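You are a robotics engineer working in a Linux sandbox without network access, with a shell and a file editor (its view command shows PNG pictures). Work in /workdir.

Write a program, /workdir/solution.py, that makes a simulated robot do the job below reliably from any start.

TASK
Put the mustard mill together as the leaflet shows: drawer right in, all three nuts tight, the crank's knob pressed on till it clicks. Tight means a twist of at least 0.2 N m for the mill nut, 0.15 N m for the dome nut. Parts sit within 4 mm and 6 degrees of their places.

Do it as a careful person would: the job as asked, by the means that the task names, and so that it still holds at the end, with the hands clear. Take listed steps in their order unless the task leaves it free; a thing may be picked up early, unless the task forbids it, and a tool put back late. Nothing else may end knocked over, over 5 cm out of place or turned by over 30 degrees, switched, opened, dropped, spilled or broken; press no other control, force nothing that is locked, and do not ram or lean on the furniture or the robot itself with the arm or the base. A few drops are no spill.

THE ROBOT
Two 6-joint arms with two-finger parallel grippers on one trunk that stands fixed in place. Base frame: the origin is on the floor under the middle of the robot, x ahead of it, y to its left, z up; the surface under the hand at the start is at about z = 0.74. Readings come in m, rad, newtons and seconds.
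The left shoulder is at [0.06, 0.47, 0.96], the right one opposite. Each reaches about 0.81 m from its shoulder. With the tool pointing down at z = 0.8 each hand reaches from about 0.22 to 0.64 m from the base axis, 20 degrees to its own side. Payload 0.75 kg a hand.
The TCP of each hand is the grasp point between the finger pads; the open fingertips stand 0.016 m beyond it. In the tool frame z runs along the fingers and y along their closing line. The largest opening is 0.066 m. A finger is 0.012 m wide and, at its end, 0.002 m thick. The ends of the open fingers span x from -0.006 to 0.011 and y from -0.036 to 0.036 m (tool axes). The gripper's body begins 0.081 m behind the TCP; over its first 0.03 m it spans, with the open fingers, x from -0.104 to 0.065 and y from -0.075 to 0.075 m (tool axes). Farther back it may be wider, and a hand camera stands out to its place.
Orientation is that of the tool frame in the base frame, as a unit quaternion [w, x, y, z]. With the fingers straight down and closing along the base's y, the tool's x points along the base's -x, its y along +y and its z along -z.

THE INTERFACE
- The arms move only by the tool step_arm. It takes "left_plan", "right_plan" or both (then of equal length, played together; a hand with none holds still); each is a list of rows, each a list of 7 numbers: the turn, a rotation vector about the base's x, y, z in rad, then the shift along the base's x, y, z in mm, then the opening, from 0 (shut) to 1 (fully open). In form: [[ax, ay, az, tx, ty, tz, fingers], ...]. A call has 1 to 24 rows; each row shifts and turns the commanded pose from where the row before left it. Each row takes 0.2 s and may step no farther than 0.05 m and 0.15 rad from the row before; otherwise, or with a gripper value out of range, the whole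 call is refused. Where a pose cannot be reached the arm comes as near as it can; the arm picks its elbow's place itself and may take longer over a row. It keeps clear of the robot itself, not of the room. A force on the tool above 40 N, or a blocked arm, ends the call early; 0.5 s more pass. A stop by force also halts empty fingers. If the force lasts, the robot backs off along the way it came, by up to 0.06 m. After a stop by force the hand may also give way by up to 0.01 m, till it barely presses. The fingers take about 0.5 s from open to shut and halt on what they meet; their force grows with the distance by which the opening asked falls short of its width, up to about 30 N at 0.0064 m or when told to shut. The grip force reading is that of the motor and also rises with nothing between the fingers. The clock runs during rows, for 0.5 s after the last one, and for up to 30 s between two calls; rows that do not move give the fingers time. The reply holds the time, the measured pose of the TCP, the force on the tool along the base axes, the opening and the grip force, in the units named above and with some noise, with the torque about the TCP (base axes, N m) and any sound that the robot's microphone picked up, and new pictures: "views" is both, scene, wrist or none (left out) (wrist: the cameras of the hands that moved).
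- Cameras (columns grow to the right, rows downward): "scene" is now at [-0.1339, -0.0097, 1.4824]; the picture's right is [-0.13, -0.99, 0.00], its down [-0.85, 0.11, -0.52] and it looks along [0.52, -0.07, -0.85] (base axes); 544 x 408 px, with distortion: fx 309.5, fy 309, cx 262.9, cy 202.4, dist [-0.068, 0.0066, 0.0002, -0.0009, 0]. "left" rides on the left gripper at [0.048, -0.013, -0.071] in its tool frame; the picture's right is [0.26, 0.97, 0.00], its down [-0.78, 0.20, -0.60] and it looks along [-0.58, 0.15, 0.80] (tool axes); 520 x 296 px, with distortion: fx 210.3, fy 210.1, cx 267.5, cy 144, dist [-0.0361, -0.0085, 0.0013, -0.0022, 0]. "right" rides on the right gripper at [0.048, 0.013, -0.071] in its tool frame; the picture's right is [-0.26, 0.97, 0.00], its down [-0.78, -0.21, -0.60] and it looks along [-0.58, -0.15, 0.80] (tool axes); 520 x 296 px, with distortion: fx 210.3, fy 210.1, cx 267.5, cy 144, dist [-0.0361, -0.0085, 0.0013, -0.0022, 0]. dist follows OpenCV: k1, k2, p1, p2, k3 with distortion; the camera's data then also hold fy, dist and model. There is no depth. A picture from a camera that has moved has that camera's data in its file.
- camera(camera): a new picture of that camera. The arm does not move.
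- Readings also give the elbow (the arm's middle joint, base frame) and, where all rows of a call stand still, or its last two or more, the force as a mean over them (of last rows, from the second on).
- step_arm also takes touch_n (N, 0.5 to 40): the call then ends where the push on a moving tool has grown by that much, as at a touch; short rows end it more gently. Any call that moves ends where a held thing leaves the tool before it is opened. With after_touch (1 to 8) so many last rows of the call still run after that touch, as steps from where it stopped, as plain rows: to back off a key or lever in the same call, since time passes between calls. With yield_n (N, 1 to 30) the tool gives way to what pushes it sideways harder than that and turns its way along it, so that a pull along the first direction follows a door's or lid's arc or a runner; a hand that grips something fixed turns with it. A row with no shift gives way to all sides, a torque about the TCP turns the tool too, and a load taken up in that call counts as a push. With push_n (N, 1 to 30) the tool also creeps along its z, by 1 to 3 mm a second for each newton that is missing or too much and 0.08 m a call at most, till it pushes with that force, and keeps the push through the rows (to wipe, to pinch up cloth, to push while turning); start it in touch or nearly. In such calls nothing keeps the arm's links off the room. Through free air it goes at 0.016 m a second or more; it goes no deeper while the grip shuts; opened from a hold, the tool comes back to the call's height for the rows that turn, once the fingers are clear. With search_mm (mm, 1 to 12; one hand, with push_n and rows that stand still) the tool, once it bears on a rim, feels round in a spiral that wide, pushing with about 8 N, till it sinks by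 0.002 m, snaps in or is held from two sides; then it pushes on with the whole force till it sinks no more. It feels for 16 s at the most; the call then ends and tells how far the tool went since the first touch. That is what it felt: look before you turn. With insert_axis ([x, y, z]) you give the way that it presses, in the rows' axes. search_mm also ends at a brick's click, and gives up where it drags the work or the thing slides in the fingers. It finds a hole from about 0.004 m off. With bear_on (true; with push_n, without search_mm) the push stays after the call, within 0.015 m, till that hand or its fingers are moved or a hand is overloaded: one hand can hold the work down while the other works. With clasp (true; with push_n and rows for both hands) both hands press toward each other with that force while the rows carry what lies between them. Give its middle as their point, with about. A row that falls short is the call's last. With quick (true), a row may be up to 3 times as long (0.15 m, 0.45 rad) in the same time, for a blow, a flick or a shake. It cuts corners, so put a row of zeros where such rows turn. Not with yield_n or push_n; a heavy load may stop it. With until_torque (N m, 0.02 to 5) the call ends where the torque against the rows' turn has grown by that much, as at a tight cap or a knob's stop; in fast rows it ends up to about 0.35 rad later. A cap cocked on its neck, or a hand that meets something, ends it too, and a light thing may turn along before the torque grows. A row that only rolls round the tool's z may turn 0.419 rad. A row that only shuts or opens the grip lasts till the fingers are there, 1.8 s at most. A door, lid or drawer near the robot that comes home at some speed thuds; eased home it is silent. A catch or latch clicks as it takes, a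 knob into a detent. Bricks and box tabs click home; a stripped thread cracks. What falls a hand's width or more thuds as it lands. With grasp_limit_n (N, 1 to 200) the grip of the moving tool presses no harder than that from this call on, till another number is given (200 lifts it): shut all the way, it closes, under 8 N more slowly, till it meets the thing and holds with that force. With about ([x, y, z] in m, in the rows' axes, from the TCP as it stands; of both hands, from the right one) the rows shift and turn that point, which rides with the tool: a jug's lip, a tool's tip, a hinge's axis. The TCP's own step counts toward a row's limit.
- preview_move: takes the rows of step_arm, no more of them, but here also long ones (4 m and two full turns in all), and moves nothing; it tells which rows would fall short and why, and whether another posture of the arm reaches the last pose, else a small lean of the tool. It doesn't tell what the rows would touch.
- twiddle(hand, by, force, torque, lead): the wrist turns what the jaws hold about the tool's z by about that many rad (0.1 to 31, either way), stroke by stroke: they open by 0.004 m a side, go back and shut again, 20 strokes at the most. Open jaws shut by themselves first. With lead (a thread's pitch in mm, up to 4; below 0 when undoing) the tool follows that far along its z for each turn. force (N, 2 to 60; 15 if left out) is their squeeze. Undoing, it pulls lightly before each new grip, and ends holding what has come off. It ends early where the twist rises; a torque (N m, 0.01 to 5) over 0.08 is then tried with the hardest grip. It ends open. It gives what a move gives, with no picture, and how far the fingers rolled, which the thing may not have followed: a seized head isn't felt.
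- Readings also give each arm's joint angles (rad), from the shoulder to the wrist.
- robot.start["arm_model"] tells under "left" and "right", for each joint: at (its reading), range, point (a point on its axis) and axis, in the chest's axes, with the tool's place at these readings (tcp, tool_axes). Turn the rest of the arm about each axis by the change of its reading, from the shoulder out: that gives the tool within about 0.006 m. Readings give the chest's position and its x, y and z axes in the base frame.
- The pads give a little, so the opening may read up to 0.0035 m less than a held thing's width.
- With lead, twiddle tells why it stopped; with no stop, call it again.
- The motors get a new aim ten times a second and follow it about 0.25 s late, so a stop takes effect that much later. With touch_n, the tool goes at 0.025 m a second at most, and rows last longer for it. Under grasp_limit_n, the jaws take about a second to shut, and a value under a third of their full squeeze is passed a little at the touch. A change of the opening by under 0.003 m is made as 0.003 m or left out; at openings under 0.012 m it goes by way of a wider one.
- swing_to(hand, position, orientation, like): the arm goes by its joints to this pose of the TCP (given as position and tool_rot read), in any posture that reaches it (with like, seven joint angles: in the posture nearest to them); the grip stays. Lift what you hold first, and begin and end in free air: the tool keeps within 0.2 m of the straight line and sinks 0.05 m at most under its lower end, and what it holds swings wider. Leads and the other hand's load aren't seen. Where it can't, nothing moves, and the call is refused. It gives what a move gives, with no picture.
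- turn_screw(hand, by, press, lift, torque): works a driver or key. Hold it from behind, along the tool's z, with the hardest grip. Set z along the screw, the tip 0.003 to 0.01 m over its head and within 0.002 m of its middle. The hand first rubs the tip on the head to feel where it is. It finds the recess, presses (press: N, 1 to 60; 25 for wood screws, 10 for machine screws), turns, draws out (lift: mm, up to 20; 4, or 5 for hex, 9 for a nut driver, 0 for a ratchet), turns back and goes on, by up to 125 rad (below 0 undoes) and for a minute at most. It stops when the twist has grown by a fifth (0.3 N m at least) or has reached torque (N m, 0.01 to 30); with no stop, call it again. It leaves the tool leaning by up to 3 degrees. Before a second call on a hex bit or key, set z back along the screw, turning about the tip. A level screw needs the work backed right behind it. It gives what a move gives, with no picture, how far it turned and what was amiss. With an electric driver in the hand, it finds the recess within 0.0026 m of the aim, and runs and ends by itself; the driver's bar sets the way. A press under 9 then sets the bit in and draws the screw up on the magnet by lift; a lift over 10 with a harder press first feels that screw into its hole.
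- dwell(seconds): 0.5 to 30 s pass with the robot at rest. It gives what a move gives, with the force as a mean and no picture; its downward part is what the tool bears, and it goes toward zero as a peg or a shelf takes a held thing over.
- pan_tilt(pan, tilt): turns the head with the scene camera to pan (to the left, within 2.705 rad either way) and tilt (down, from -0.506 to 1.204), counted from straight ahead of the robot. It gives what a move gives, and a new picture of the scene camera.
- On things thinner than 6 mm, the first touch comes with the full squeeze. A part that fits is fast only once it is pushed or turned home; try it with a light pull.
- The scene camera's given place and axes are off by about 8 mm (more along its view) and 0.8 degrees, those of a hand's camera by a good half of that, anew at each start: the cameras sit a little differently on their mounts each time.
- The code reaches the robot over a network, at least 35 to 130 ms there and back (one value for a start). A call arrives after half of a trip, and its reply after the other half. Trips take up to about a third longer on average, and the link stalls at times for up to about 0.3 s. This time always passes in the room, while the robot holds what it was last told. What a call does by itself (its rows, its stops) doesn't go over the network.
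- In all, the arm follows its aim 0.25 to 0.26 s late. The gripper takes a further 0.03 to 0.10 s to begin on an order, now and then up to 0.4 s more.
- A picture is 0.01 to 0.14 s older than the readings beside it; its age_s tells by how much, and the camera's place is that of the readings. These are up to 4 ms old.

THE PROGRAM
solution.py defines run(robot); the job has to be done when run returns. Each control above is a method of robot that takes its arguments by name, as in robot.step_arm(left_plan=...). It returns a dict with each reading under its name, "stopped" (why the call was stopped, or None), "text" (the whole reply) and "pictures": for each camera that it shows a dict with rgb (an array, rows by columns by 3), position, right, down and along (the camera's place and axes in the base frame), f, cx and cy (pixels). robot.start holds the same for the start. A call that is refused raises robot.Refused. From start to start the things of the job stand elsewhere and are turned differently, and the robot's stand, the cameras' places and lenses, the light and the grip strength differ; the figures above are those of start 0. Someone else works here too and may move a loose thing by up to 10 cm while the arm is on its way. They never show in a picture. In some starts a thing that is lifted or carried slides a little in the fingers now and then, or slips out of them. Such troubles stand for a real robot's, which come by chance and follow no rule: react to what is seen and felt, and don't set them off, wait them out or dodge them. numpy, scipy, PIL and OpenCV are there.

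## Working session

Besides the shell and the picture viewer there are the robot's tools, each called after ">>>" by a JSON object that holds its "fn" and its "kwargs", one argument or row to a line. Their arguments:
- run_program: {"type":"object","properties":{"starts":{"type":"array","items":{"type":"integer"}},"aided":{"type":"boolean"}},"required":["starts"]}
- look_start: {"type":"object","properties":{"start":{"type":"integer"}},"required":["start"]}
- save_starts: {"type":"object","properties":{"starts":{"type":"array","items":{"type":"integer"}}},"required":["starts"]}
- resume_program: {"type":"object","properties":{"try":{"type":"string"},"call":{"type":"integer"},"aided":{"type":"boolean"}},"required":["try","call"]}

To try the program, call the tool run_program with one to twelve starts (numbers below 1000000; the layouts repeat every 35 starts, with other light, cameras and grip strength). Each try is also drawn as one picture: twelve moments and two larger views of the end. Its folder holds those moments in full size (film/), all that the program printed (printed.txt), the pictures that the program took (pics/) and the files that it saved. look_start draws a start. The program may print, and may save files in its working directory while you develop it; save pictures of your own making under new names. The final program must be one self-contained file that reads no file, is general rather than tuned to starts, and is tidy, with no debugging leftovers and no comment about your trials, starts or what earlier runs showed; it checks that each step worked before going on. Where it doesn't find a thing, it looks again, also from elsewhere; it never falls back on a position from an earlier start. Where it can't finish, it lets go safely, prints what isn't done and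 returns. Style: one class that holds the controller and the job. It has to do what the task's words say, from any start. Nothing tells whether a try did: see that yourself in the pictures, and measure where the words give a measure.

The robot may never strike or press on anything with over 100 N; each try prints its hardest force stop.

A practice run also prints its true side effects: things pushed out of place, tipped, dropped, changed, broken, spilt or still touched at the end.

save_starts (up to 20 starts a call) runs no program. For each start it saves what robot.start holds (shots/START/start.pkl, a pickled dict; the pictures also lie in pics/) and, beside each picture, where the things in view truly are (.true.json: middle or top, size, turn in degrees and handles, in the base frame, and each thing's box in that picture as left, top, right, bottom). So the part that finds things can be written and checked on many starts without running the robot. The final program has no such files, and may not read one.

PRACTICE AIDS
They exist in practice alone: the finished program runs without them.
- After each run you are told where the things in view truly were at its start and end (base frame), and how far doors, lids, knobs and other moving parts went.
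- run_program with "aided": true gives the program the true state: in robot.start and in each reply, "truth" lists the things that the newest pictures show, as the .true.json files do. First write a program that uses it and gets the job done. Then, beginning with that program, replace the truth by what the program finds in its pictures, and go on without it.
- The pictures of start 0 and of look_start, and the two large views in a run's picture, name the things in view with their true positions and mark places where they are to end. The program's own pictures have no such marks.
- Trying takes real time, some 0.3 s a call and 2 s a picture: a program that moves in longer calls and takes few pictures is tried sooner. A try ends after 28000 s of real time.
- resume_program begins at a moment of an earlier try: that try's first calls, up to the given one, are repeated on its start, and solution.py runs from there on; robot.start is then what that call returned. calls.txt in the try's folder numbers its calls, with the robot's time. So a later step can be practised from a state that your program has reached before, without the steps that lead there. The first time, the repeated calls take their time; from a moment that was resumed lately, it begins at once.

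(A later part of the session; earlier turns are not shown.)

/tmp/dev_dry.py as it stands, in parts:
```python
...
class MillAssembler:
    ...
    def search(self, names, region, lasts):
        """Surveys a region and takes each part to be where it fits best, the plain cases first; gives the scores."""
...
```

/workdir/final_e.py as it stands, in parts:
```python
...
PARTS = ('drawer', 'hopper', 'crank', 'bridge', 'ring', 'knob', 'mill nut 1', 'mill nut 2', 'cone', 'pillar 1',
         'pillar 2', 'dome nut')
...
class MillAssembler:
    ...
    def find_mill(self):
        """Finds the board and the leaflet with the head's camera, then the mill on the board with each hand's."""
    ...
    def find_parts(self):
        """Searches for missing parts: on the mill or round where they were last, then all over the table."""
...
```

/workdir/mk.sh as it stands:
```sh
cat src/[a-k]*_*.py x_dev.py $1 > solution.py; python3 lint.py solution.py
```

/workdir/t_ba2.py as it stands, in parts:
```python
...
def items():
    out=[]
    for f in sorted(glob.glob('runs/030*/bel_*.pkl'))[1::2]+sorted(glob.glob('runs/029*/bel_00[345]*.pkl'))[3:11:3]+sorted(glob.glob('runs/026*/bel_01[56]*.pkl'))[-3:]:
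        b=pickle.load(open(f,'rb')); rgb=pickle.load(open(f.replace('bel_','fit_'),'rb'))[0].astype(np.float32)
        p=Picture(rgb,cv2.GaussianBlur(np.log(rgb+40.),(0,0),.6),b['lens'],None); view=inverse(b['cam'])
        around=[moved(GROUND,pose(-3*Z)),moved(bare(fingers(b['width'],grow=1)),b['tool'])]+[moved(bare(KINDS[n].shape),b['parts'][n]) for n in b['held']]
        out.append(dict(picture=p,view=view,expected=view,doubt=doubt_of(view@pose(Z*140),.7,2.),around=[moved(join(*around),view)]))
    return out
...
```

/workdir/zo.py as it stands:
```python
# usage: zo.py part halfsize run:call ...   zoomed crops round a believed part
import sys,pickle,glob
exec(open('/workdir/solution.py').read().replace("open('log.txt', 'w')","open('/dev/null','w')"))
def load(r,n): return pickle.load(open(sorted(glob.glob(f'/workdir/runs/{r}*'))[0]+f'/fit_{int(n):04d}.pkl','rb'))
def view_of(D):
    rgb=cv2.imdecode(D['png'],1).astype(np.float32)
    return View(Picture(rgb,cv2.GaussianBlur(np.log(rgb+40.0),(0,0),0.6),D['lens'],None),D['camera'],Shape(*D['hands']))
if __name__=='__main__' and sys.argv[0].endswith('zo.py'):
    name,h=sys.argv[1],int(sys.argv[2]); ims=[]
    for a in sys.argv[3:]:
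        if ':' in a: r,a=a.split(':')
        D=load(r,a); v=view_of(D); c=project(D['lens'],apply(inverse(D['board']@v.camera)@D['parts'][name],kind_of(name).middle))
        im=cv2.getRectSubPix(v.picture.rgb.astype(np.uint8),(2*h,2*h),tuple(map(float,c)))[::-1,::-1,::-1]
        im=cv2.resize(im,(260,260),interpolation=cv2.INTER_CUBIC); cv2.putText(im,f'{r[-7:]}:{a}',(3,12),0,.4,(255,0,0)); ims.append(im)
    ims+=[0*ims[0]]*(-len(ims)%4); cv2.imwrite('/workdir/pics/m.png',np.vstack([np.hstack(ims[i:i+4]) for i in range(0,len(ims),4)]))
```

View /workdir/runs/059_start230/film.png

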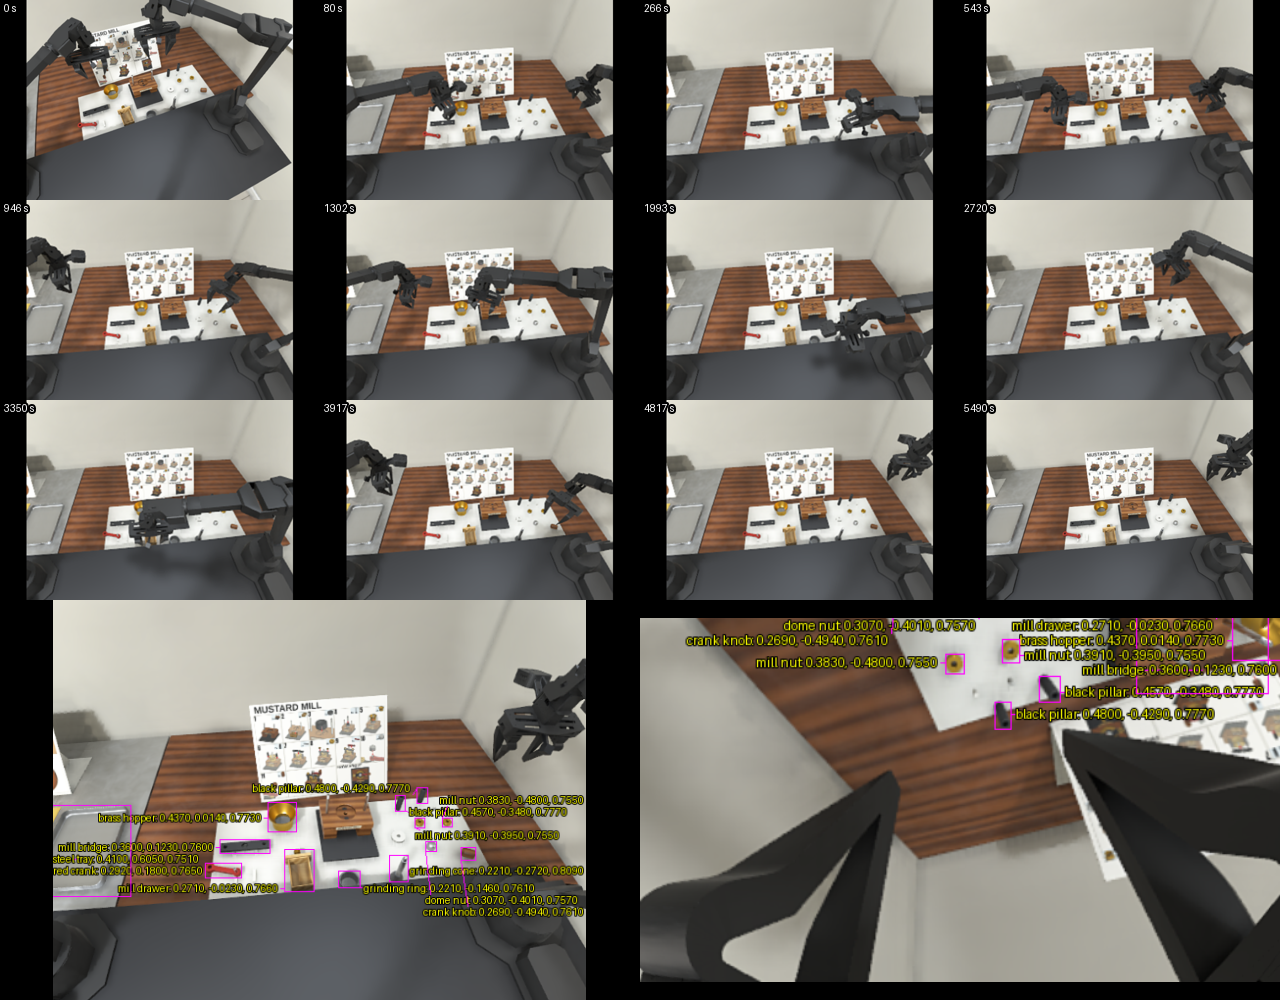

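View /workdir/pics/m.png

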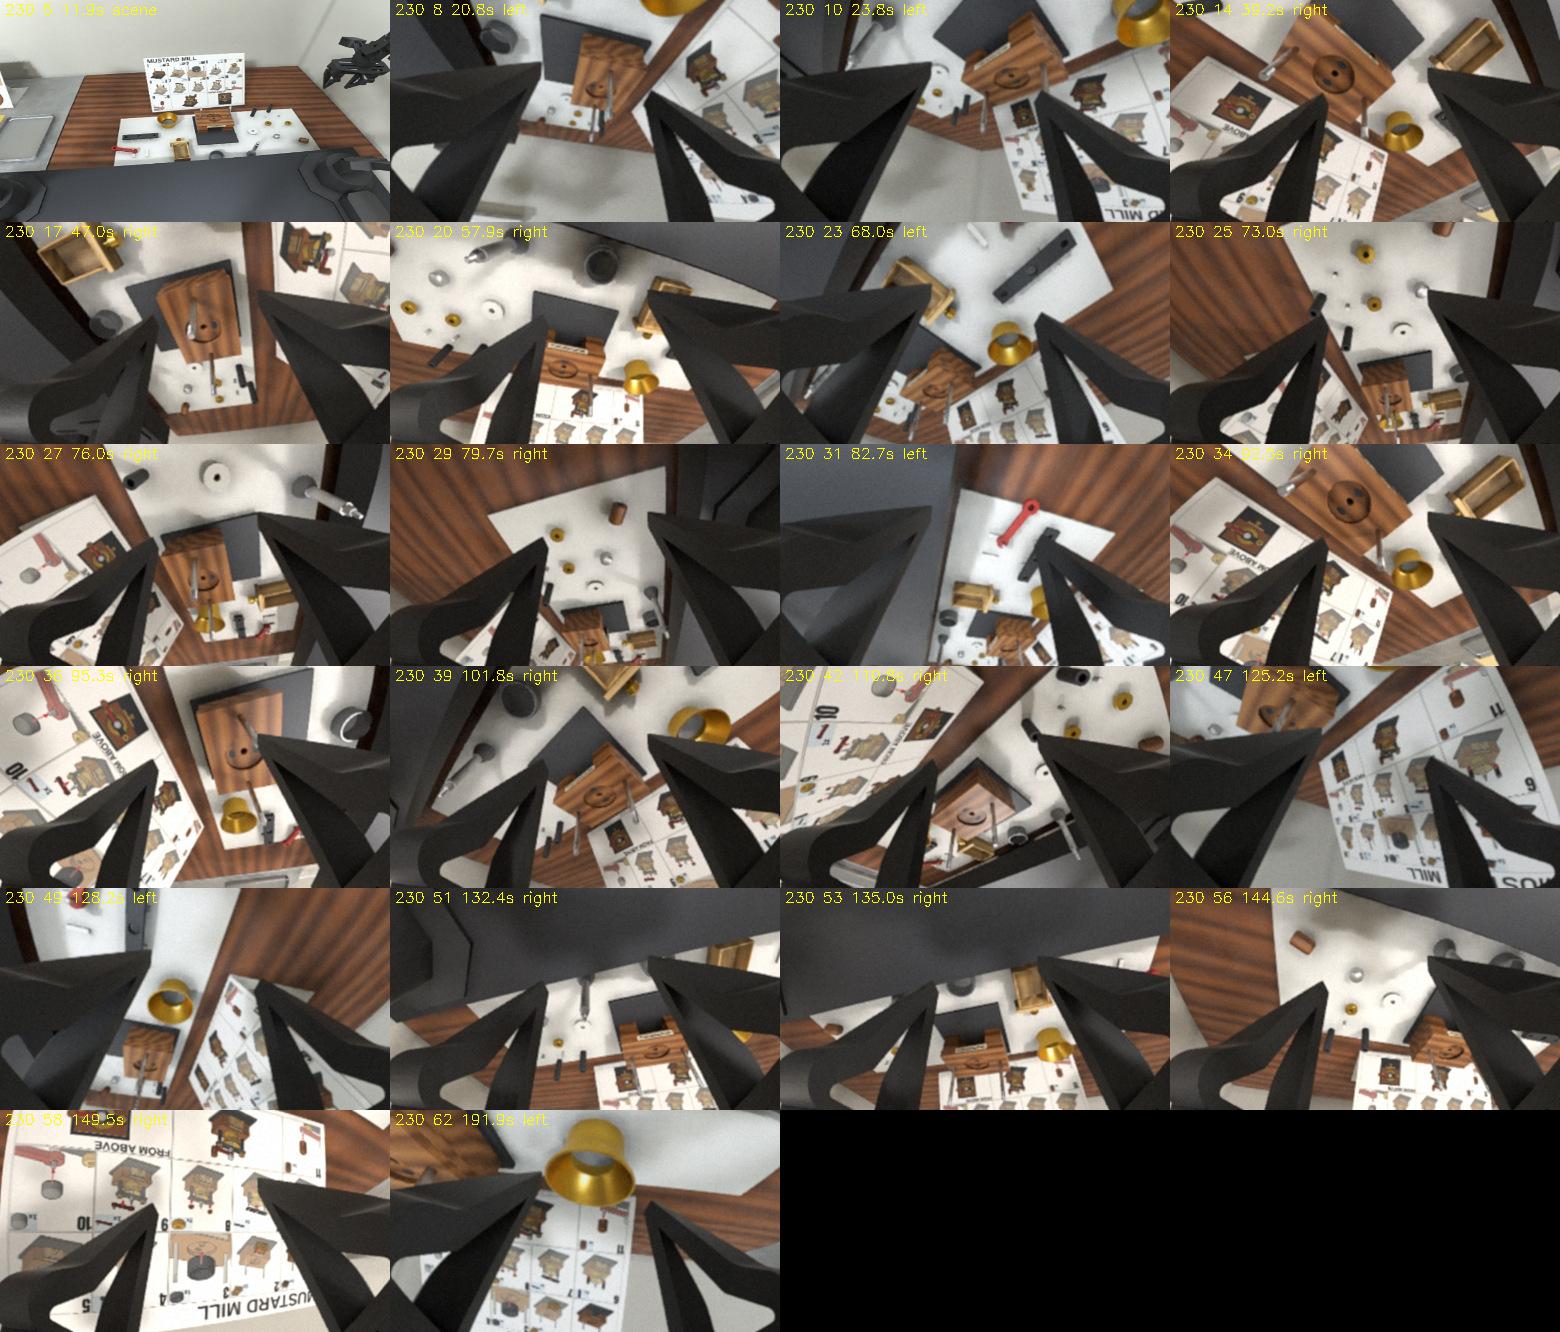

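```bash
cd /workdir; cat src/d_search.py
```

```text
# ---------------------------------------------------------------- searching pictures

# camera: its pose over the board; hands: their solids there at the time
View = namedtuple('View', 'picture camera hands')
# At every second pixel of a view: its likeness to each colour, and the depth and colour of the things known.
Study = namedtuple('Study', 'view likeness depth colours')
Find = namedtuple('Find', 'score pose doubt')
# Lightness, warmth and greenness of a tone, and those of each colour as it looks from afar, with their spreads.
HUE_AXES = np.array([(1 / 3, 1 / 3, 1 / 3), (1, 0, -1), (-0.5, 1, -0.5)])
HUES = np.array([(5.42, 0.04, 0.01), (4.72, 0.42, -0.04), (4.78, 0.47, -0.015), (4.9, 0.43, 0.05), (4.58, 0.01, 0),
                 (4.42, 0.03, 0), (4.76, 0.01, 0), (4.83, 0.78, 0.2), (4.68, 0.58, -0.23), (5.08, 0.04, 0)])
HUE_SPREADS = ((0.22, 0.06, 0.03) + np.abs(HUES[:, 1:]) @ ((0.12, 0.14, 0), (0, 0, 0.18))
               - np.outer(np.arange(len(HUES)) == WHITE, 0.07 * X))
CELL, LAYERS = 4.0, np.array([4, 11, 18, 26, 35, 45, 56, 72, 92, 112])


def backdrop(view, solids):
    """The depth and the colour of the solids at every second pixel of a view."""
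    rows, columns = view.picture.rgb[::2, ::2].shape[:2]
    rays = rays_of(view.picture.lens, 2 * lattice(range(columns), range(rows)))
    return [a.reshape(rows, columns) for a in cast(moved(solids, inverse(view.camera)), np.zeros(3), rays)]


def white_sheet(picture, view, corners, places, yaws):
    """The pose at which a white quadrangle stands out most from all round it but the robot's trunk, and by how much."""
    rim = join(*(line(corners[i - 1], corners[i], spacing=25) for i in range(4)))
    inward = 9 * np.cross(unit(np.cross(corners[1] - corners[0], corners[2] - corners[1])), rim.tangents)
    blue = cv2.GaussianBlur(picture.tone[..., 2], (0, 0), 1.0)
    trunk = backdrop(View(picture, picture.given, NOTHING), moved(bare(TRUNK), pose(25 * X)))[0] < np.inf
    blue[cv2.resize(trunk.astype(np.uint8), blue.shape[::-1]) > 0] = np.nan

    def blue_at(points, yaw):
        return sample(blue, project(picture.lens, apply(view, places[:, None] + points @ turn(Z, yaw).T)))

    contrasts = np.array([np.nan_to_num(blue_at(rim.points + inward, yaw) - blue_at(rim.points - inward, yaw)).mean(1)
                          for yaw in yaws])
    i, j = np.unravel_index(contrasts.argmax(), contrasts.shape)
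    return pose(places[j], turn(Z, yaws[i])), contrasts.max()


def study_of(view, furniture):
    """The colours are taken as under an even white light, going by the board or else by the table."""
    depth, colours = backdrop(view, join(furniture, view.hands))
    rgb = cv2.GaussianBlur(view.picture.rgb, (0, 0), 0.9)[::2, ::2]
    ground = WHITE if (colours == WHITE).sum() > 300 else TABLE
    if (colours == ground).any():
        rgb = rgb * COLOURS[ground] / np.maximum(np.percentile(rgb[colours == ground], 60, axis=0), 5)
    light = ndimage.grey_closing(np.where(colours == WHITE, rgb[..., 2] / COLOURS[WHITE, 2], 0), 41)
    light = ndimage.gaussian_filter(np.where(light > 0.5, np.clip(light, 0.7, 1.6), 1), 3)
    hues = np.log(rgb / light[..., None] + 40) @ HUE_AXES.T
    likeness = np.exp(-0.5 * (((hues[:, :, None] - HUES) / HUE_SPREADS) ** 2).sum(-1))
    return Study(view, likeness, np.minimum(depth, 9999).astype(np.float32), colours)


def take_in(study, solids):
    """Adds to the things known in a study."""
    depth, colours = backdrop(study.view, solids)
    nearer = depth < study.depth
    study.depth[nearer], study.colours[nearer] = depth[nearer], colours[nearer]


def votes(study, points, colours):
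    """How well a study shows the points, and that times how much more they look like these colours than the known."""
    points = apply(inverse(study.view.camera), points)
    pixels = project(study.view.picture.lens, points)
    shown = in_frame(study.view.picture, pixels) & (points[..., 2] > 30)
    column, row = np.moveaxis((pixels * shown[..., None] / 2).round().astype(int), -1, 0)
    shown &= cv2.erode(study.depth, np.ones((3, 3)))[row, column] > points[..., 2] - 12
    like, known = study.likeness[row, column, colours], study.colours[row, column]
    usual = study.likeness[row, column, np.where((0 <= known) & (known < STEEL), known, colours)]
    weight = shown * (250 / np.maximum(np.linalg.norm(points, axis=-1), 200)) ** 3
    return np.array([weight, weight * ((like - usual) / (like + usual + 0.15) - 0.3 * (like < 0.03))])


def ground_under(places):
    x, y = places[..., :1], places[..., 1:2]
    on_board = (BOARD[0] < x) & (x < BOARD[1]) & (BOARD[2] < y) & (y < BOARD[3])
    return places * (1, 1, 0) + Z * np.where(on_board, 0, TABLE_TOP)


@functools.cache
def core(sort):
    """Some points just under a part's surface, with their colours."""
    kind_, points, colours = KINDS[sort], [], []
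    targets = lattice(*(np.linspace(a, b, int((b - a) / 5) + 3)[1:-1]
                        for a, b in zip(kind_.skin.min(0), kind_.skin.max(0))))
    for way in (X, -X, Y, -Y, Z, Z):
        rays = unit(targets - 2000 * way)
        depth, colour = cast(kind_.shape, 2000 * way, rays)
        points += list(2000 * way + rays[colour >= 0] * (depth[colour >= 0, None] + 2))
        colours += list(colour[colour >= 0])
    pick = np.random.default_rng(0).permutation(len(points))[:70]
    return np.array(points)[pick], np.array(colours)[pick]


def colour_score(sort, poses, studies):
    """How much the studies show a part's colours at each of these poses."""
    points, colours = core(sort)
    weight, total = sum(votes(study, np.array([apply(m, points) for m in poses]), colours) for study in studies).mean(2)
    return total / (weight + 0.2)


def mismatch(kind_, a, b):
    """By what distance and angle a part's pose differs from the nearest twin of another."""
    middle, axis = pose(kind_.middle), Z if len(kind_.twins) >= len(SPINS) else X
    return np.array([apart(a @ middle, b @ middle)[0],
                     min(angle_between(a[:3, :3] @ axis, (b @ twin)[:3, :3] @ axis)
                         for twin in (kind_.twins[0], kind_.twins[-1]))])


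def proposals(sort, rests, studies, region):
    """The poses in a region (x0, x1, y0, y1) at which the studies show most of a part's colours, the best first."""
    kind_, (points, colours), options = KINDS[sort], core(sort), []
    xs, ys = np.arange(*region[:2], CELL), np.arange(*region[2:], CELL)
    places = ground_under(lattice(xs, ys, [0])).reshape(len(ys), len(xs), 3)

    @functools.cache
    def agreement(colour, layer):
        weight, total = sum(votes(study, places + LAYERS[layer] * Z, colour) for study in studies)
        return np.pad(total / (weight + 0.4), 25, constant_values=-0.3)

    for rest, lift in itertools.product(rests, (0, 7)):
        for yaw in range(0, 360, 360 if len(kind_.twins) >= len(SPINS) and rest[2, 2] > 0.99 else 15):
            lie = pose(lift * Z, turn(Z, yaw)) @ rest
            at = apply(lie, points)
            cells = zip(colours, np.abs(at[:, 2:] - LAYERS).argmin(1), (at[:, :2] / CELL).round().astype(int) + 25)
            score = np.mean([agreement(colour, layer)[j:j + len(ys), i:i + len(xs)]
                             for colour, layer, (i, j) in cells], 0)
            peaks = np.argwhere((score == ndimage.maximum_filter(score, 7)) & (score > 0.03))
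            options += [(score[j, i] - lift / 200, pose(places[j, i]) @ lie) for j, i in peaks]
    chosen = []
    for _, m in sorted(options, key=lambda option: -option[0]):
        others = np.reshape([mismatch(kind_, m, other) for other in chosen], (-1, 2))
        if (others > (14, 35)).any(1).all() and (others[:, 0] < 25).sum() < 4:
            chosen.append(m)
            yield m


def refined(sort, m, sway, studies, furniture):
    """Draws a part's pose onto its edges in the best views of it, tilting it by about the sway, and scores it."""
    kind_, (points, colours), matches = KINDS[sort], core(sort), {}
    doubt = doubt_of(pose(kind_.middle, m[:3, :3].T), (sway, sway, 7), (3, 3, 0.5 + sway / 3))
    clear = np.array([votes(study, apply(m, points), colours)[0].mean() for study in studies])
    best = [i for i in np.argsort(-clear)[:4] if clear[i] > 0.15 * clear.max()]
    for i in best + best[:2]:
        view = studies[i].view
        expected = inverse(view.camera) @ m
        slopes = adjoint(expected)
        spread = slopes @ doubt @ slopes.T + doubt_of(expected @ pose(kind_.middle), 0.7, 1.3)
        found = fit(view.picture, kind_.shape, expected, spread,
                    [moved(join(furniture, view.hands), inverse(view.camera))], 2)
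        matches[i] = found.match
        if found.match > 0.4:
            gain = np.linalg.solve(spread, slopes @ doubt).T
            m = m @ pose_of(gain @ motion_of(found.view @ inverse(expected)))
            doubt = doubt - gain @ (spread - found.doubt) @ gain.T
    match = sum(clear[i] * match for i, match in matches.items()) / (clear[best].sum() + 0.03)
    return Find(match + 0.5 * colour_score(sort, [m], studies)[0], m, doubt)


def hole_shown(m, views):
    """How much the views speak for, or against, a dark hole in the foot of a knob at this pose."""
    total = 0.0
    for view in views:
        seen, picture = inverse(view.camera) @ m, view.picture
        middle, rim = (sample(picture.tone[..., 0], project(picture.lens, apply(seen, circle(r, 0).points)))
                       for r in (2, 8.5))
        total += max(unit(seen[:3, 3]) @ seen[:3, 2] - 0.25, 0) * (np.median(rim) - np.percentile(middle, 30) - 0.3)
    return total
```

```bash
cd /workdir; cat f1.py; echo ----; cat f7.py | head -30; echo ----; sed -n 1,16p x_dev.py; sed -n 49,200p x_dev.py | cut -c1-200; grep -n "SEARCHED\|^BOARD\|^TRUNK\|^PARKED\|^LIMITS" src/*.py; grep -n "def furniture" -A10 src/e_belief.py
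```

```text
def run(robot):
    s = Dev(robot)
    try: s.assemble()
    except Exception: traceback.print_exc(file=sys.stdout, limit=-3)
    print('calls', s.calls, 'cpu', round(time.process_time()))
----
def run(robot):
    s = Dev(robot)
    try:
        s.persist(s.find_mill)
        for returns in (1, 3):
            s.find_parts()
            carry = s.plan('drawer')
            s.travel(OTHER[carry.hand]); s.unsure = carry.name
            s.pick(carry)
            s.arms[carry.hand].returns = returns
            s.say('TEST', returns, s.true(carry.name))
            s.recover()
            s.say('BACK', returns, s.true(carry.name))
        s.persist(s.put_on, 'drawer')
        s.persist(s.recover)
    except Exception: traceback.print_exc(file=sys.stdout, limit=-3)
----


import pickle, time, os, traceback, sys
np.set_printoptions(precision=1, suppress=True, linewidth=200)
TRUTH_NAMES = {'mill drawer': 'drawer', 'grinding ring': 'ring', 'grinding cone': 'cone', 'brass hopper': 'hopper', 'black pillar': 'pillar',
               'mill bridge': 'bridge', 'mill nut': 'mill nut', 'red crank': 'crank', 'dome nut': 'dome nut', 'crank knob': 'knob'}
LOG = open('log.txt', 'w')
DRV = open(LOG.name.replace('log.txt', 'drives.pkl'), 'wb')
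class Dev(MillAssembler):
    calls = 0; shots = 0; loud = 1; _all = []; _line = []; _dots = []; axis = None
    def __init__(s, robot):
        super().__init__(robot)
        body = [o for o in robot.start.get('truth', []) if o['name'] == 'mill body']
        if body: s.axis = np.array([body[0]['centre'][0] * 1000 + 28, body[0]['centre'][1] * 1000, 748])
    def say(s, *a):
        print(f'[{s.calls} {s.readings["clock"]:.0f}s]', *a, file=LOG, flush=True)
            s._dots.append((sm.pixels, (np.minimum(2 * w, 1) * np.exp(-.5 * (pl / .8) ** 2)).max(1)))
        s._pic = picture
        return ok
    def look(s, hand, *names):
        s._line = []; s._dots = []
        seen = super().look(hand, *names)
        s.say('look', hand[0], '; '.join(s._line))
        ok, png = cv2.imencode('.png', s._pic.rgb.astype(np.uint8))
        pickle.dump(dict(png=png, dots=s._dots, label='; '.join(s._line), lens=s._pic.lens, camera=s.view.camera, hands=tuple(s.view.hands), board=s.where('board'), leaflet=tuple(s.leaflet),
                         parts={n: s.where(n) for n in s.parts}, truth=s.readings.get('truth'), axis=s.axis), open(f'fit_{s.calls:04d}.pkl', 'wb'))
        return seen
    def checkpoint(s, tag):
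        d = {k: v for k, v in s.__dict__.items() if k not in ('robot', '_pic', 'view', '_all', '_dots', '_line')}
        d['leaflet'] = tuple(s.leaflet); d['readings'] = {k: v for k, v in s.readings.items() if k != 'pictures'}
        d['arms'] = {h: {**a.__dict__, 'way_back': a.way_back and tuple(a.way_back)} for h, a in s.arms.items()}
        pickle.dump(d, open(f'ck_{tag}.pkl', 'wb')); s.say('CHECKPOINT', tag, 'call', s.calls, 'shots', s.shots, 'cpu', round(time.process_time()))
    @classmethod
    def restore(cls, robot, path):
        s = cls.__new__(cls); s.__dict__.update(pickle.load(open(path, 'rb'))); s.leaflet = Shape(*s.leaflet); s.robot = robot
        s.arms = {h: SimpleNamespace(**{**a, 'way_back': a['way_back'] and Step(*a['way_back'])}) for h, a in s.arms.items()}
        s.readings.update(robot.start); s.resumed = True
        return s
    resumed = False
    def find_mill(s):
        if not s.resumed: super().find_mill(); s.say('MILL', inverse(s.where('base'))[:3, 3], s.axis); s.checkpoint('mill')
    def find_parts(s):
        n = s.calls; super().find_parts()
        if s.calls > n: s.checkpoint(f'found{s.calls}')
    def true(s, name, m=None):
        if s.axis is None: return None
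        want = [k for k, v in TRUTH_NAMES.items() if v == name.rstrip(' 12')][0]
        m = s.lie_of(name) if m is None else m; c = apply(m, kind_of(name).middle)
        os_ = [(np.array(o['centre']) * 1000 - s.axis, o) for o in s.readings.get('truth', []) + (s.robot.start.get('truth', []) if not s.fitted and not s.tried else []) if o['name'] == want]
        if not os_: return None
        p, o = min(os_, key=lambda a: np.linalg.norm(a[0] - c))
        return f'{name}: true {p} yaw {o["yaw"]} tilt {o["tilt"]} | believed {c} tilt {angle_between(m[:3, 2], Z):.1f} yaw {heading(m[:3, 0]):.0f}'
    def inspect(s, name):
        s.say('INSPECT', name); return super().inspect(name)
    def move(s, c):
        T = c.seat @ kind_of(c.name).holds[c.number].tool; P = s.where(c.name) @ c.taken
        s.say('PLAN', c.name, c.hand, c.step.on, c.seat[:3, 3], f'cost {c.cost:.1f} pick az {heading(P[:3, 2]):.0f} lean {angle_between(P[:3, 2], -Z):.0f} place az {heading(T[:3, 2]):.0f} lean {angle_
        super().move(c); s.say('MOVED', s.true(c.name), np.array(s.shortfall(c.name))); s.checkpoint(f'moved{s.calls}')
    def lift(s, hand):
        s.say('width', s.width(hand)); super().lift(hand)
    def secure(s, name):
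        super().secure(name); s.checkpoint(name.replace(' ', ''))
    def point_crank(s):
        super().point_crank(); s.say('POINTED', s.true('crank')); s.checkpoint(f'pointed{s.calls}')
    def post(s, hand, target, *a, **k):
        ok = super().post(hand, target, *a, **k); T = s.where(hand)
        s.say('post', ok, hand, f'az {heading(T[:3, 2]):.0f} lean {angle_between(T[:3, 2], -Z):.0f} back {np.linalg.norm(T[:3, 3] - target):.0f}'); return ok
    def pass_gate(s, name, seat, step, gate, *a):
        n = s.calls; super().pass_gate(name, seat, step, gate, *a); s.say('PASSED', name, round(gate), 'calls', s.calls - n)
    def slide(s, hand, tool, *a, **k):
        super().slide(hand, tool, *a, **k)
        n = s.arms[hand].load
        if n: s.say('   at', s.where(n)[:3, 3], 'miss', s.where(n)[:3, 3] - (tool @ s.poses[n])[:3, 3], f'tilt {angle_between(s.where(n)[:3, 2], Z):.1f} yaw {heading(s.where(n)[:3, 0]):.1f}', 'F', np.
    def drive(s, hand, path, free=True, force=(0, 0, 0)):
        arm = s.arms[hand]; q0, a0 = arm.joints.copy(), arm.aim.copy()
        super().drive(hand, path, free, force)
        pickle.dump(dict(call=s.calls, hand=hand, q0=q0, aim0=a0, wanted=np.array(path[-1]), rows=len(path), aim=arm.aim, q=arm.joints.copy(), sides=arm.sides.copy(), free=free,
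                         load=arm.load, F=s.readings[hand + '_force'], T=s.readings[hand + '_ft_torque'], width=s.width(hand)), DRV); DRV.flush()
    def set_opening(s, hand, opening):
        n = s.calls; super().set_opening(hand, opening)
        if s.calls > n + 1 or not opening and not 21.5 < s.width(hand) < 26.2: s.say('opening', opening, 'calls', s.calls - n, 'width', round(s.width(hand), 1), 'force', s.readings[hand + '_gripper_fo
src/d_arm.py:11:LIMITS = np.array([(-3.054, 3.054), (-1.815, 1.221), (0.035, 3.106), (-3.054, 3.054), (-1.832, 2.199), (-3.054, 3.054)])
src/d_arm.py:13:PARKED = np.array([0.0, -0.55, 1.95, 0.0, 1.5, 0.0])
src/d_parts.py:7:BOARD, SEARCHED, TABLE_TOP = (-225, 85, -380, 380), (-260, 261, -420, 421), -8.0
src/d_parts.py:165:TRUNK = join(box(-400, 184, -700, 700, 0, 836, IRON, 0), line((184, -700, 836), (184, 700, 836), spacing=10),
src/d_parts.py:169:BOARD_TOP = np.array([(*corner, 0.0) for corner in rectangle(*BOARD)])
src/i_find.py:152:            missing, region = [name for name in PARTS if name not in self.parts], SEARCHED
147:    def furniture(self, but=()):
148-        """The solids of the table, of all that is on it, and of the robot's trunk."""
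149-        shapes = [moved(bare(kind_of(name).shape), self.where(name)) for name in sorted(self.parts - set(but))]
150-        shapes += [moved(bare(join(moved(GROUND, pose(-3 * Z)), FIXTURES, self.leaflet)), self.where('board'))]
151-        return join(*shapes, moved(bare(TRUNK), self.where('base')), *[bare(MILL)] * ('mill' not in but))
152-
153-    def hands_in_view(self, camera, but=()):
154-        shapes = {hand: fingers(self.width(hand), grow=0.7) if hand == camera else gripper(round(self.width(hand)))
155-                  for hand in HANDS}
156-        return join(*(moved(bare(shape), self.where(hand)) for hand, shape in shapes.items() if hand not in but))
157-
```

```bash
cd /workdir; cat > f11.py <<'E'
class Stop(BaseException): pass
class Short(Dev):
    def call(s, control, **k):
        if s.calls > 125: raise Stop
        return super().call(control, **k)
def run(robot):
    s = Short(robot)
    try:
        s.find_mill(); s.find_parts()
    except Stop: pass
    except Exception: traceback.print_exc(file=sys.stdout, limit=-3)
    print('calls', s.calls, sorted(set(PARTS) - s.parts))
E
sh mk.sh f11.py | tail -3
```

```text
(no output)
```

>>> {"fn": "run_program", "kwargs": {
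  "starts": [230],
  "aided": true
}}

```text
start 230: the program ran to its end; ended at 379 s after 126 calls; force stops 0; side effects: none; picture: runs/060_start230/film.png
truly, at the start (base frame, m): mill drawer middle [0.271, -0.023, 0.766], turned 93.0 degrees; grinding ring middle [0.221, -0.146, 0.761], turned 176.0 degrees; grinding cone middle [0.221, -0.272, 0.809], turned 109.0 degrees; brass hopper middle [0.437, 0.014, 0.773], turned 166.0 degrees; black pillar middle [0.457, -0.348, 0.777], turned 69.0 degrees; black pillar middle [0.48, -0.429, 0.777], turned 65.0 degrees; mill bridge middle [0.36, 0.123, 0.76], turned -90.0 degrees; red crank middle [0.292, 0.18, 0.765], turned -109.0 degrees; mill nut middle [0.391, -0.395, 0.755], turned -111.0 degrees; mill nut middle [0.383, -0.48, 0.755], turned -140.0 degrees; dome nut middle [0.307, -0.401, 0.757], turned 99.0 degrees; crank knob middle [0.269, -0.494, 0.761], turned -26.0 degrees; mill body middle [0.382, -0.167, 0.821], turned -90.0 degrees; mill work board middle [0.34, -0.167, 0.752], turned -90.0 degrees; mustard mill leaflet middle [0.637, -0.126, 0.873], turned -87.0 degrees
truly, at the end (base frame, m): mill drawer middle [0.271, -0.023, 0.766], turned 93.0 degrees; grinding ring middle [0.221, -0.146, 0.761], turned 176.0 degrees; grinding cone middle [0.221, -0.272, 0.809], turned 109.0 degrees; brass hopper middle [0.437, 0.014, 0.773], turned 166.0 degrees; black pillar middle [0.457, -0.348, 0.777], turned 69.0 degrees; black pillar middle [0.48, -0.429, 0.777], turned 65.0 degrees; mill bridge middle [0.36, 0.123, 0.76], turned -90.0 degrees; red crank middle [0.292, 0.18, 0.765], turned -109.0 degrees; mill nut middle [0.391, -0.395, 0.755], turned -111.0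 degrees; mill nut middle [0.383, -0.48, 0.755], turned -140.0 degrees; dome nut middle [0.307, -0.401, 0.757], turned 99.0 degrees; crank knob middle [0.269, -0.494, 0.761], turned -26.0 degrees; mill work board middle [0.34, -0.167, 0.752], turned -90.0 degrees; mill body middle [0.382, -0.167, 0.821], turned -90.0 degrees; mustard mill leaflet middle [0.637, -0.126, 0.873], turned -87.0 degrees
calls 126 ['ring']
```

```bash
cd /workdir; cp final_e.py solution.py; cut -c1-220 runs/060_start230/log.txt | head -110
```

```text
[8 21s] look l left 0.90/152 4.5mm 0.9d; mill 0.71/364 9.3mm 3.2d; board 0.73/26 0.5mm 0.2d
[10 24s] look l left 0.94/152 0.1mm 0.1d; mill 0.66/376 2.1mm 0.4d; board 0.73/28 0.6mm 0.3d
[14 38s] look r right 0.90/151 5.6mm 0.2d; mill 0.76/404 5.6mm 3.5d; board 0.84/31 0.8mm 0.6d
[17 46s] look r right 0.85/151 0.3mm 0.2d; mill 0.69/370 3.1mm 0.8d; board 0.86/48 0.5mm 0.3d
[17 46s] MILL [ 411.  -164.3  749.1] [ 410. -167.  748.]
[17 46s] CHECKPOINT mill call 17 shots 4 cpu 6
[20 54s] look r right 0.86/151 0.1mm 0.0d; mill 0.74/254 2.3mm 0.3d; board 0.77/20 0.5mm 0.3d
[23 64s] look l left 0.84/152 0.3mm 0.0d; mill 0.65/297 1.5mm 0.3d; board 0.85/36 2.5mm 0.2d
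[25 70s] look r right 0.89/151 0.2mm 0.0d; mill 0.75/258 2.7mm 0.6d; board 0.86/44 2.1mm 0.1d
[28 79s] look r right 0.92/151 0.1mm 0.1d; mill 0.68/326 1.2mm 0.2d; board 0.90/24 0.5mm 0.2d
[30 82s] look r right 0.94/151 0.2mm 0.1d; mill 0.68/385 0.9mm 0.3d; board 0.87/29 0.5mm 0.4d
[32 87s] look l left 0.88/152 0.3mm 0.1d; mill 0.62/191 1.6mm 0.1d; board 0.80/36 2.6mm 0.0d
[35 96s] look r right 0.90/151 0.1mm 0.0d; mill 0.70/362 0.8mm 0.2d; board 0.76/34 0.6mm 0.3d
[37 102s] look r right 0.84/151 0.2mm 0.2d; mill 0.69/189 1.7mm 0.3d; board 0.89/49 3.7mm 0.2d
[39 106s] look r right 0.89/151 0.1mm 0.0d; mill 0.68/300 0.7mm 0.2d; board 0.80/37 0.6mm 0.2d
[41 111s] look l left 0.88/152 0.1mm 0.1d; mill 0.70/231 2.2mm 0.2d; board 0.92/40 0.6mm 0.2d
[44 118s] look l left 0.89/152 0.1mm 0.1d; mill 0.71/206 1.5mm 0.2d; board 0.98/13 0.1mm 0.0d
[47 125s] look r right 0.89/151 0.0mm 0.1d; mill 0.73/301 1.1mm 0.1d; board 0.67/16 0.6mm 0.2d
[49 127s] look r right 0.92/151 0.0mm 0.1d; mill 0.71/293 1.0mm 0.3d; board! 0.92/11 0.1mm 0.1d
[52 134s] look r right 0.94/151 0.2mm 0.1d; mill 0.73/208 0.6mm 0.1d; board 0.91/59 2.0mm 0.1d
[57 147s] look r right 0.92/151 0.1mm 0.0d; mill 0.72/396 1.7mm 0.2d; board 0.87/35 0.5mm 0.2d
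[59 152s] look l left 0.90/152 0.2mm 0.2d; mill 0.67/170 1.8mm 0.1d; board 0.89/44 1.5mm 0.3d
[59 152s] FINDS drawer 1.05 [-140  144   17] t0 y-177 | 0.72 [-167  142   18] t1 y3 | 0.58 [-174  142   18] t0 y-177 ||  true [-139.  144.   18.] yaw 93.0 tilt 0 
[59 152s] FINDS hopper 0.93 [ 28 180  24] t1 y-3 ||  true [ 27. 181.  25.] yaw 166.0 tilt 0 
[59 152s] FINDS crank 0.75 [-120  346   13] t9 y-109 | 0.55 [-123  338   14] t23 y78 | 0.25 [-116  386    4] t3 y-99 ||  true [-118.  347.   17.] yaw -109.0 tilt 6 
[59 152s] FINDS bridge 1.06 [-50 290  10] t0 y0 | 0.76 [-50 311   5] t0 y-180 | 0.58 [-227   53    5] t0 y-145 ||  true [-50. 290.  12.] yaw -90.0 tilt 0 
[59 152s] FINDS ring 0.83 [-191   21   11] t0 y-2 | 0.37 [-235 -357    5] t0 y0 | 0.36 [-212 -108   13] t0 y0 ||  true [-189.   21.   13.] yaw 176.0 tilt 0 
[59 152s] FINDS knob 1.17 [-142 -328   12] t90 y64 | 1.08 [-142 -329   12] t90 y-114 | 0.73 [-140 -330   12] t90 y91 ||  true [-141. -327.   13.] yaw -26.0 tilt 90 
[59 152s] FINDS mill nut 1 1.03 [ -28 -314    7] t0 y0 | 1.01 [ -19 -229    6] t0 y0 ||  true [ -27. -313.    7.] yaw -140.0 tilt 0 
[59 152s] FINDS mill nut 2 1.01 [ -19 -229    6] t0 y0 ||  true [ -19. -228.    7.] yaw -111.0 tilt 0 
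[59 152s] FINDS cone 0.96 [-190 -106   61] t0 y1 | 0.63 [-207   -8   12] t89 y-122 | 0.61 [-222  -22   14] t106 y-121 ||  true [-189. -105.   61.] yaw 109.0 tilt 0 
[59 152s] FINDS pillar 1 1.05 [  47 -182   28] t0 y1 | 1.02 [  70 -262   28] t1 y-2 | 0.65 [-199   27   25] t40 y-59 ||  true [  47. -181.   29.] yaw 69.0 tilt 0 
[59 152s] FINDS pillar 2 1.02 [  70 -262   28] t1 y-2 | 0.65 [-199   27   25] t40 y-59 | 0.64 [-191   23   32] t46 y-121 ||  true [  70. -262.   29.] yaw 65.0 tilt 0 
[59 152s] FINDS dome nut 1.10 [-104 -235    9] t0 y-0 | 0.72 [ 27 188  10] t0 y-0 | 0.72 [-188   51    9] t0 y0 ||  true [-103. -234.    9.] yaw 99.0 tilt 0 
[59 152s] FINDS crank 0.75 [-120  346   13] t9 y-109 | 0.55 [-123  338   14] t23 y78 | 0.25 [-116  386    4] t3 y-99 ||  true [-118.  347.   17.] yaw -109.0 tilt 6 
[59 152s] FINDS ring 0.84 [-191   21   11] t0 y-2 | 0.37 [-235 -357    5] t0 y0 ||  true [-189.   21.   13.] yaw 176.0 tilt 0 
[59 152s] INSPECT hopper
[61 192s] post True left az -15 lean 30 back 93
[62 192s] look l left 0.74/152 0.2mm 0.1d; mill 0.65/156 2.5mm 0.1d
[64 199s] post True left az -105 lean 30 back 88
[65 199s] look l left 0.87/152 0.1mm 0.1d; mill 0.67/246 1.5mm 0.4d; board 0.96/13 0.1mm 0.0d
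[65 199s] FINDS hopper 0.91 [ 27 181  25] t0 y-4 ||  true [ 27. 181.  25.] yaw 166.0 tilt 0 
[65 199s] FINDS hopper 0.92 [ 27 181  25] t0 y-4 ||  true [ 27. 181.  25.] yaw 166.0 tilt 0 
[65 199s] INSPECT bridge
[66 208s] post True left az -15 lean 15 back 90
[67 208s] look l left 0.90/152 0.1mm 0.1d; mill 0.63/33 0.8mm 0.3d
[68 213s] post True left az -105 lean 30 back 89
[69 213s] look l left 0.86/152 0.0mm 0.1d; mill 0.71/186 1.3mm 0.3d; board 0.90/12 0.0mm 0.0d
[69 213s] FINDS bridge 1.12 [-50 290  10] t1 y0 | 1.03 [-51 290  10] t25 y0 ||  true [-50. 290.  12.] yaw -90.0 tilt 0 
[69 213s] FINDS bridge 1.12 [-50 290  10] t1 y0 ||  true [-50. 290.  12.] yaw -90.0 tilt 0 
[69 213s] INSPECT knob
[73 228s] post True right az -105 lean 30 back 90
[74 228s] look r right 0.86/151 0.2mm 0.1d; board 0.99/19 0.3mm 0.0d
[75 234s] post True right az -103 lean 0 back 90
[76 234s] look r right 0.97/151 0.1mm 0.1d; board 0.99/17 0.4mm 0.1d
[76 234s] FINDS knob 1.30 [-143 -328   11] t90 y65 | 1.25 [-143 -329   10] t96 y63 ||  true [-141. -327.   13.] yaw -26.0 tilt 90 
[76 234s] FINDS knob 1.08 [-143 -327   13] t96 y-115 ||  true [-141. -327.   13.] yaw -26.0 tilt 90 
[76 234s] HOLE [(np.float64(1.303271033626702), np.float32(0.0)), (np.float64(1.0787232356679795), np.float64(-0.21028428136382588))]
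[76 234s] FINDS knob 1.30 [-143 -328   10] t90 y64 ||  true [-141. -327.   13.] yaw -26.0 tilt 90 
[76 234s] INSPECT cone
[77 239s] post True right az 16 lean 15 back 129
[78 239s] look r right 0.90/151 0.1mm 0.1d; mill 0.70/290 1.5mm 0.3d; board 0.93/19 0.2mm 0.2d
[80 246s] post True right az 120 lean 45 back 89
[81 246s] look r right 0.89/150 0.0mm 0.0d; mill 0.69/380 1.9mm 0.4d; board! 0.93/9 0.1mm 0.1d
[81 246s] FINDS cone 0.94 [-190 -106   61] t0 y6 | 0.81 [-193  -99   59] t8 y-0 ||  true [-189. -105.   61.] yaw 109.0 tilt 0 
[81 246s] FINDS cone 0.94 [-190 -105   61] t1 y7 ||  true [-189. -105.   61.] yaw 109.0 tilt 0 
[81 246s] INSPECT crank
[84 262s] post True left az -25 lean 0 back 50
[85 262s] look l left 0.82/152 0.1mm 0.1d; mill 0.73/41 3.0mm 0.6d; board 0.89/46 1.4mm 0.3d
[86 266s] post True left az -88 lean 0 back 47
[87 266s] look l left 0.82/152 0.2mm 0.2d; board 0.97/20 1.3mm 0.2d
[87 266s] FINDS crank 0.94 [-118  346   16] t6 y-108 ||  true [-118.  347.   17.] yaw -109.0 tilt 6 
[87 266s] FINDS crank 0.94 [-118  346   16] t6 y-109 ||  true [-118.  347.   17.] yaw -109.0 tilt 6 
[87 266s] INSPECT ring
[91 284s] post True right az 180 lean 15 back 92
[92 284s] look r right 0.82/151 0.6mm 0.1d; board 0.96/36 0.7mm 0.2d
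[93 286s] post True right az 95 lean 0 back 91
[94 286s] look r right 0.81/151 0.5mm 0.1d; board 0.95/36 0.3mm 0.1d
[94 286s] FINDS ring 0.68 [-189   21   13] t1 y-3 ||  true [-189.   21.   13.] yaw 176.0 tilt 0 
[94 286s] FINDS ring 0.61 [-189   21   14] t6 y-5 ||  true [-189.   21.   13.] yaw 176.0 tilt 0 
[96 297s] look r right 0.93/151 0.1mm 0.1d; mill 0.70/302 0.8mm 0.3d; board 0.91/39 0.7mm 0.3d
[98 302s] look r right 0.91/151 0.2mm 0.0d; mill 0.74/307 1.4mm 0.1d; board 0.85/13 0.6mm 0.2d
[103 315s] look l left 0.85/152 0.2mm 0.1d; mill 0.65/273 3.1mm 0.5d; board 0.88/31 1.1mm 0.2d
[108 329s] look r right 0.95/151 0.1mm 0.1d; mill 0.68/327 1.9mm 0.2d
[110 334s] look r right 0.84/151 0.3mm 0.2d; mill 0.92/199 2.1mm 0.3d; board 0.93/34 0.4mm 0.3d
[112 340s] look l left 0.85/143 0.2mm 0.1d; mill 0.65/80 2.7mm 0.5d; board! 0.91/10 0.2mm 0.2d
[114 343s] look r right 0.88/151 0.2mm 0.1d; mill 0.73/445 1.3mm 0.2d; board 0.91/35 0.6mm 0.3d
[117 352s] look r right 0.86/151 0.1mm 0.1d; mill 0.79/304 0.8mm 0.4d; board 0.83/26 0.3mm 0.2d
[117 352s] FINDS ring 0.91 [-190   21   12] t0 y1 | 0.40 [-249  -79    5] t0 y2 ||  true [-189.   21.   13.] yaw 176.0 tilt 0 
[117 352s] INSPECT ring
[118 357s] post True right az 179 lean 15 back 91
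[119 357s] look r right 0.87/151 0.5mm 0.1d; board 0.94/37 0.4mm 0.1d
[120 360s] post True right az -70 lean 0 back 91
[121 360s] look r right 0.81/151 0.4mm 0.1d; board 0.97/37 0.0mm 0.0d
[121 360s] FINDS ring 0.64 [-189   21   13] t1 y-0 ||  true [-189.   21.   13.] yaw 176.0 tilt 0 
[121 360s] FINDS ring 0.59 [-189   21   14] t6 y1 ||  true [-189.   21.   13.] yaw 176.0 tilt 0 
[124 374s] look r right 0.90/151 0.2mm 0.1d; mill 0.71/287 1.4mm 0.2d; board 0.91/16 0.4mm 0.2d
[126 379s] look l left 0.83/152 0.1mm 0.1d; mill 0.68/267 1.2mm 0.2d; board 0.88/40 1.3mm 0.1d
```

```bash
cd /workdir; cat > t_ring.py <<'E'
import sys,pickle
exec(open('/tmp/dev_dry.py').read().replace("open('log.txt', 'w')","open('/dev/null','w')"))
ims=[]
for c in (92,94,119,121):
    d=pickle.load(open(f'runs/060_start230/fit_{c:04d}.pkl','rb'))
    print(d.keys()) if c==92 else 0
    im=cv2.imdecode(d['png'],1); ims.append(im[...,::-1].copy())
cv2.imwrite('pics/m.png',np.vstack([np.hstack(ims[:2]),np.hstack(ims[2:])]))
E
python3 t_ring.py; cat t_insp.py | head -30
cat > /tmp/insp.py <<'E'
import re,glob,collections,numpy as np
T=collections.defaultdict(list); F=[]
for f in sorted(glob.glob('runs/0[456]*/log.txt')):
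    L=open(f).read().split('\n')
    for i,l in enumerate(L):
        m=re.search(r'INSPECT (.*)',l)
        if not m: continue
        n=m[1]; fs=[]
        for k in L[i+1:i+14]:
            if 'INSPECT' in k or 'PLAN' in k: break
            if 'FINDS '+n in k: fs.append(k)
            elif fs and 'HOLE' not in k: break
        if not fs: continue
        g=[re.search(r'FINDS [a-z ]+(?:[12] )?(-?\d\.\d+) \[(.*?)\] t(\d+).*?(?:true \[(.*?)\].*tilt (\d+)|None)',k) for k in fs]
        if not g[-1]: continue
        sc=float(g[-1][1]); p=np.array(g[-1][2].split(),float)
        if g[-1][4]: ok=np.linalg.norm(p-np.array(g[-1][4].split(),float))<7 and abs(int(g[-1][3])-int(g[-1][5]))<20
        else: ok=None
        if ok: T[n.rstrip(' 12')].append(sc)
        else: F.append((f[5:-8],n,sc,g[-1][2],g[-1][3],g[-1][4],g[-1][5]))
for n,v in T.items(): print(n,len(v),sorted(v)[:8],np.median(v))
for x in F: print(x)
E
python3 /tmp/insp.py
```

```text
dict_keys(['png', 'dots', 'label', 'lens', 'camera', 'hands', 'board', 'leaflet', 'parts', 'truth', 'axis'])
import sys; sys.argv[0]='x'; exec(open('/workdir/zo.py').read())
LOG=sys.stdout
class R: start={}
r='056_start161'
for tag,name,ns in (('moved120','mill nut 1',(119,120)),('moved348','mill nut 2',(347,348)),('moved564','crank',(563,564)),('moved596','dome nut',(595,596)),('moved954','knob',(953,954)),
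                    ('moved120','mill nut 2',(119,120)),('moved348','crank',(347,348)),('moved564','dome nut',(563,564)),('moved596','knob',(595,596)),('moved120','bridge',(119,120)),('moved120','hopper',(119,120)),('moved120','pillar 1',(119,120))):
    s=Dev.restore(R,f'runs/{r}/ck_{tag}.pkl')
    if not s.over_seat(name):
        print('--- phantom:'); 
        if name=='mill nut 2': s.fitted.append('mill nut 1')
        s.believe(name,'mill',s.step_for(name).seats[0],np.eye(6))
    s.parts.discard(name); s.fitted=[n for n in s.fitted if n!=name]
    s.close_views=lambda n:[view_of(load(r,k)) for k in ns]
    s.search=lambda *a: {}
    try: s.find_parts()
    except RuntimeError as e: print(e)
    print('==>',name,name in s.parts,s.seated(name),np.array(s.shortfall(name)))
hopper 43 [0.06, 0.84, 0.85, 0.85, 0.87, 0.89, 0.89, 0.89] 0.92
crank 66 [-0.06, 0.8, 0.89, 0.9, 0.91, 0.92, 0.92, 0.92] 0.98
bridge 50 [1.09, 1.12, 1.12, 1.12, 1.13, 1.13, 1.13, 1.13] 1.18
knob 53 [0.46, 0.82, 0.85, 1.09, 1.11, 1.14, 1.15, 1.17] 1.26
mill nut 57 [0.84, 0.87, 0.91, 0.92, 0.93, 0.94, 0.94, 0.98] 1.19
ring 13 [0.59, 0.61, 0.75, 0.8, 0.82, 0.98, 0.99, 1.0] 0.99
pillar 31 [0.88, 0.97, 0.97, 0.98, 1.04, 1.06, 1.07, 1.09] 1.13
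dome nut 14 [0.9, 0.92, 0.95, 0.97, 1.0, 1.0, 1.02, 1.05] 1.0350000000000001
drawer 4 [0.9, 1.0, 1.01, 1.06] 1.005
cone 9 [0.93, 0.93, 0.94, 0.98, 1.02, 1.04, 1.04, 1.05] 1.02
('041_start39', 'mill nut 2', 0.81, ' -48 -348    7', '18', ' -48. -347.   13.', '90')
('041_start48', 'crank', 0.41, '36 42 13', '8', '-19.  38. 146.', '56')
('041_start65', 'pillar 2', 0.0, '-19   2  13', '102', ' 108. -159.   17.', '49')
('041_start65', 'pillar 2', 0.63, '-8 -7 10', '96', ' 108. -159.   17.', '49')
('048_start71', 'pillar 2', 0.0, '-20   1  11', '77', '  73. -105.   29.', '0')
('048_start71', 'pillar 2', 0.81, '-5 70  9', '88', '  0. -54.  96.', '0')
('048_start71', 'pillar 2', 0.69, '17 67  5', '98', '  0. -54.  96.', '0')
('048_start71', 'pillar 2', 0.8, '15 68  5', '91', '  0. -54.  96.', '0')
('048_start71', 'pillar 2', 0.77, '28 69  6', '87', '  0. -54.  96.', '0')
('048_start71', 'pillar 2', 0.75, '31 67  4', '84', '  0. -54.  96.', '0')
('048_start71', 'pillar 2', 0.78, '33 66  2', '84', '  0. -54.  96.', '0')
('048_start71', 'pillar 2', 0.8, '33 66  2', '81', '  0. -54.  96.', '0')
('049_start96', 'pillar 2', 1.01, '  82 -106   22', '1', '  78. -109.   29.', '0')
('056_start161', 'crank', 1.03, '-175  320   12', '2', None, None)
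('056_start161', 'knob', 1.26, '-180 -282   12', '90', None, None)
('056_start161', 'mill nut 2', 1.21, ' -96 -322   11', '90', None, None)
('057_start143', 'crank', 0.91, '-33  24 160', '16', None, None)
('057_start143', 'knob', 1.21, '-214 -335   10', '93', None, None)
```

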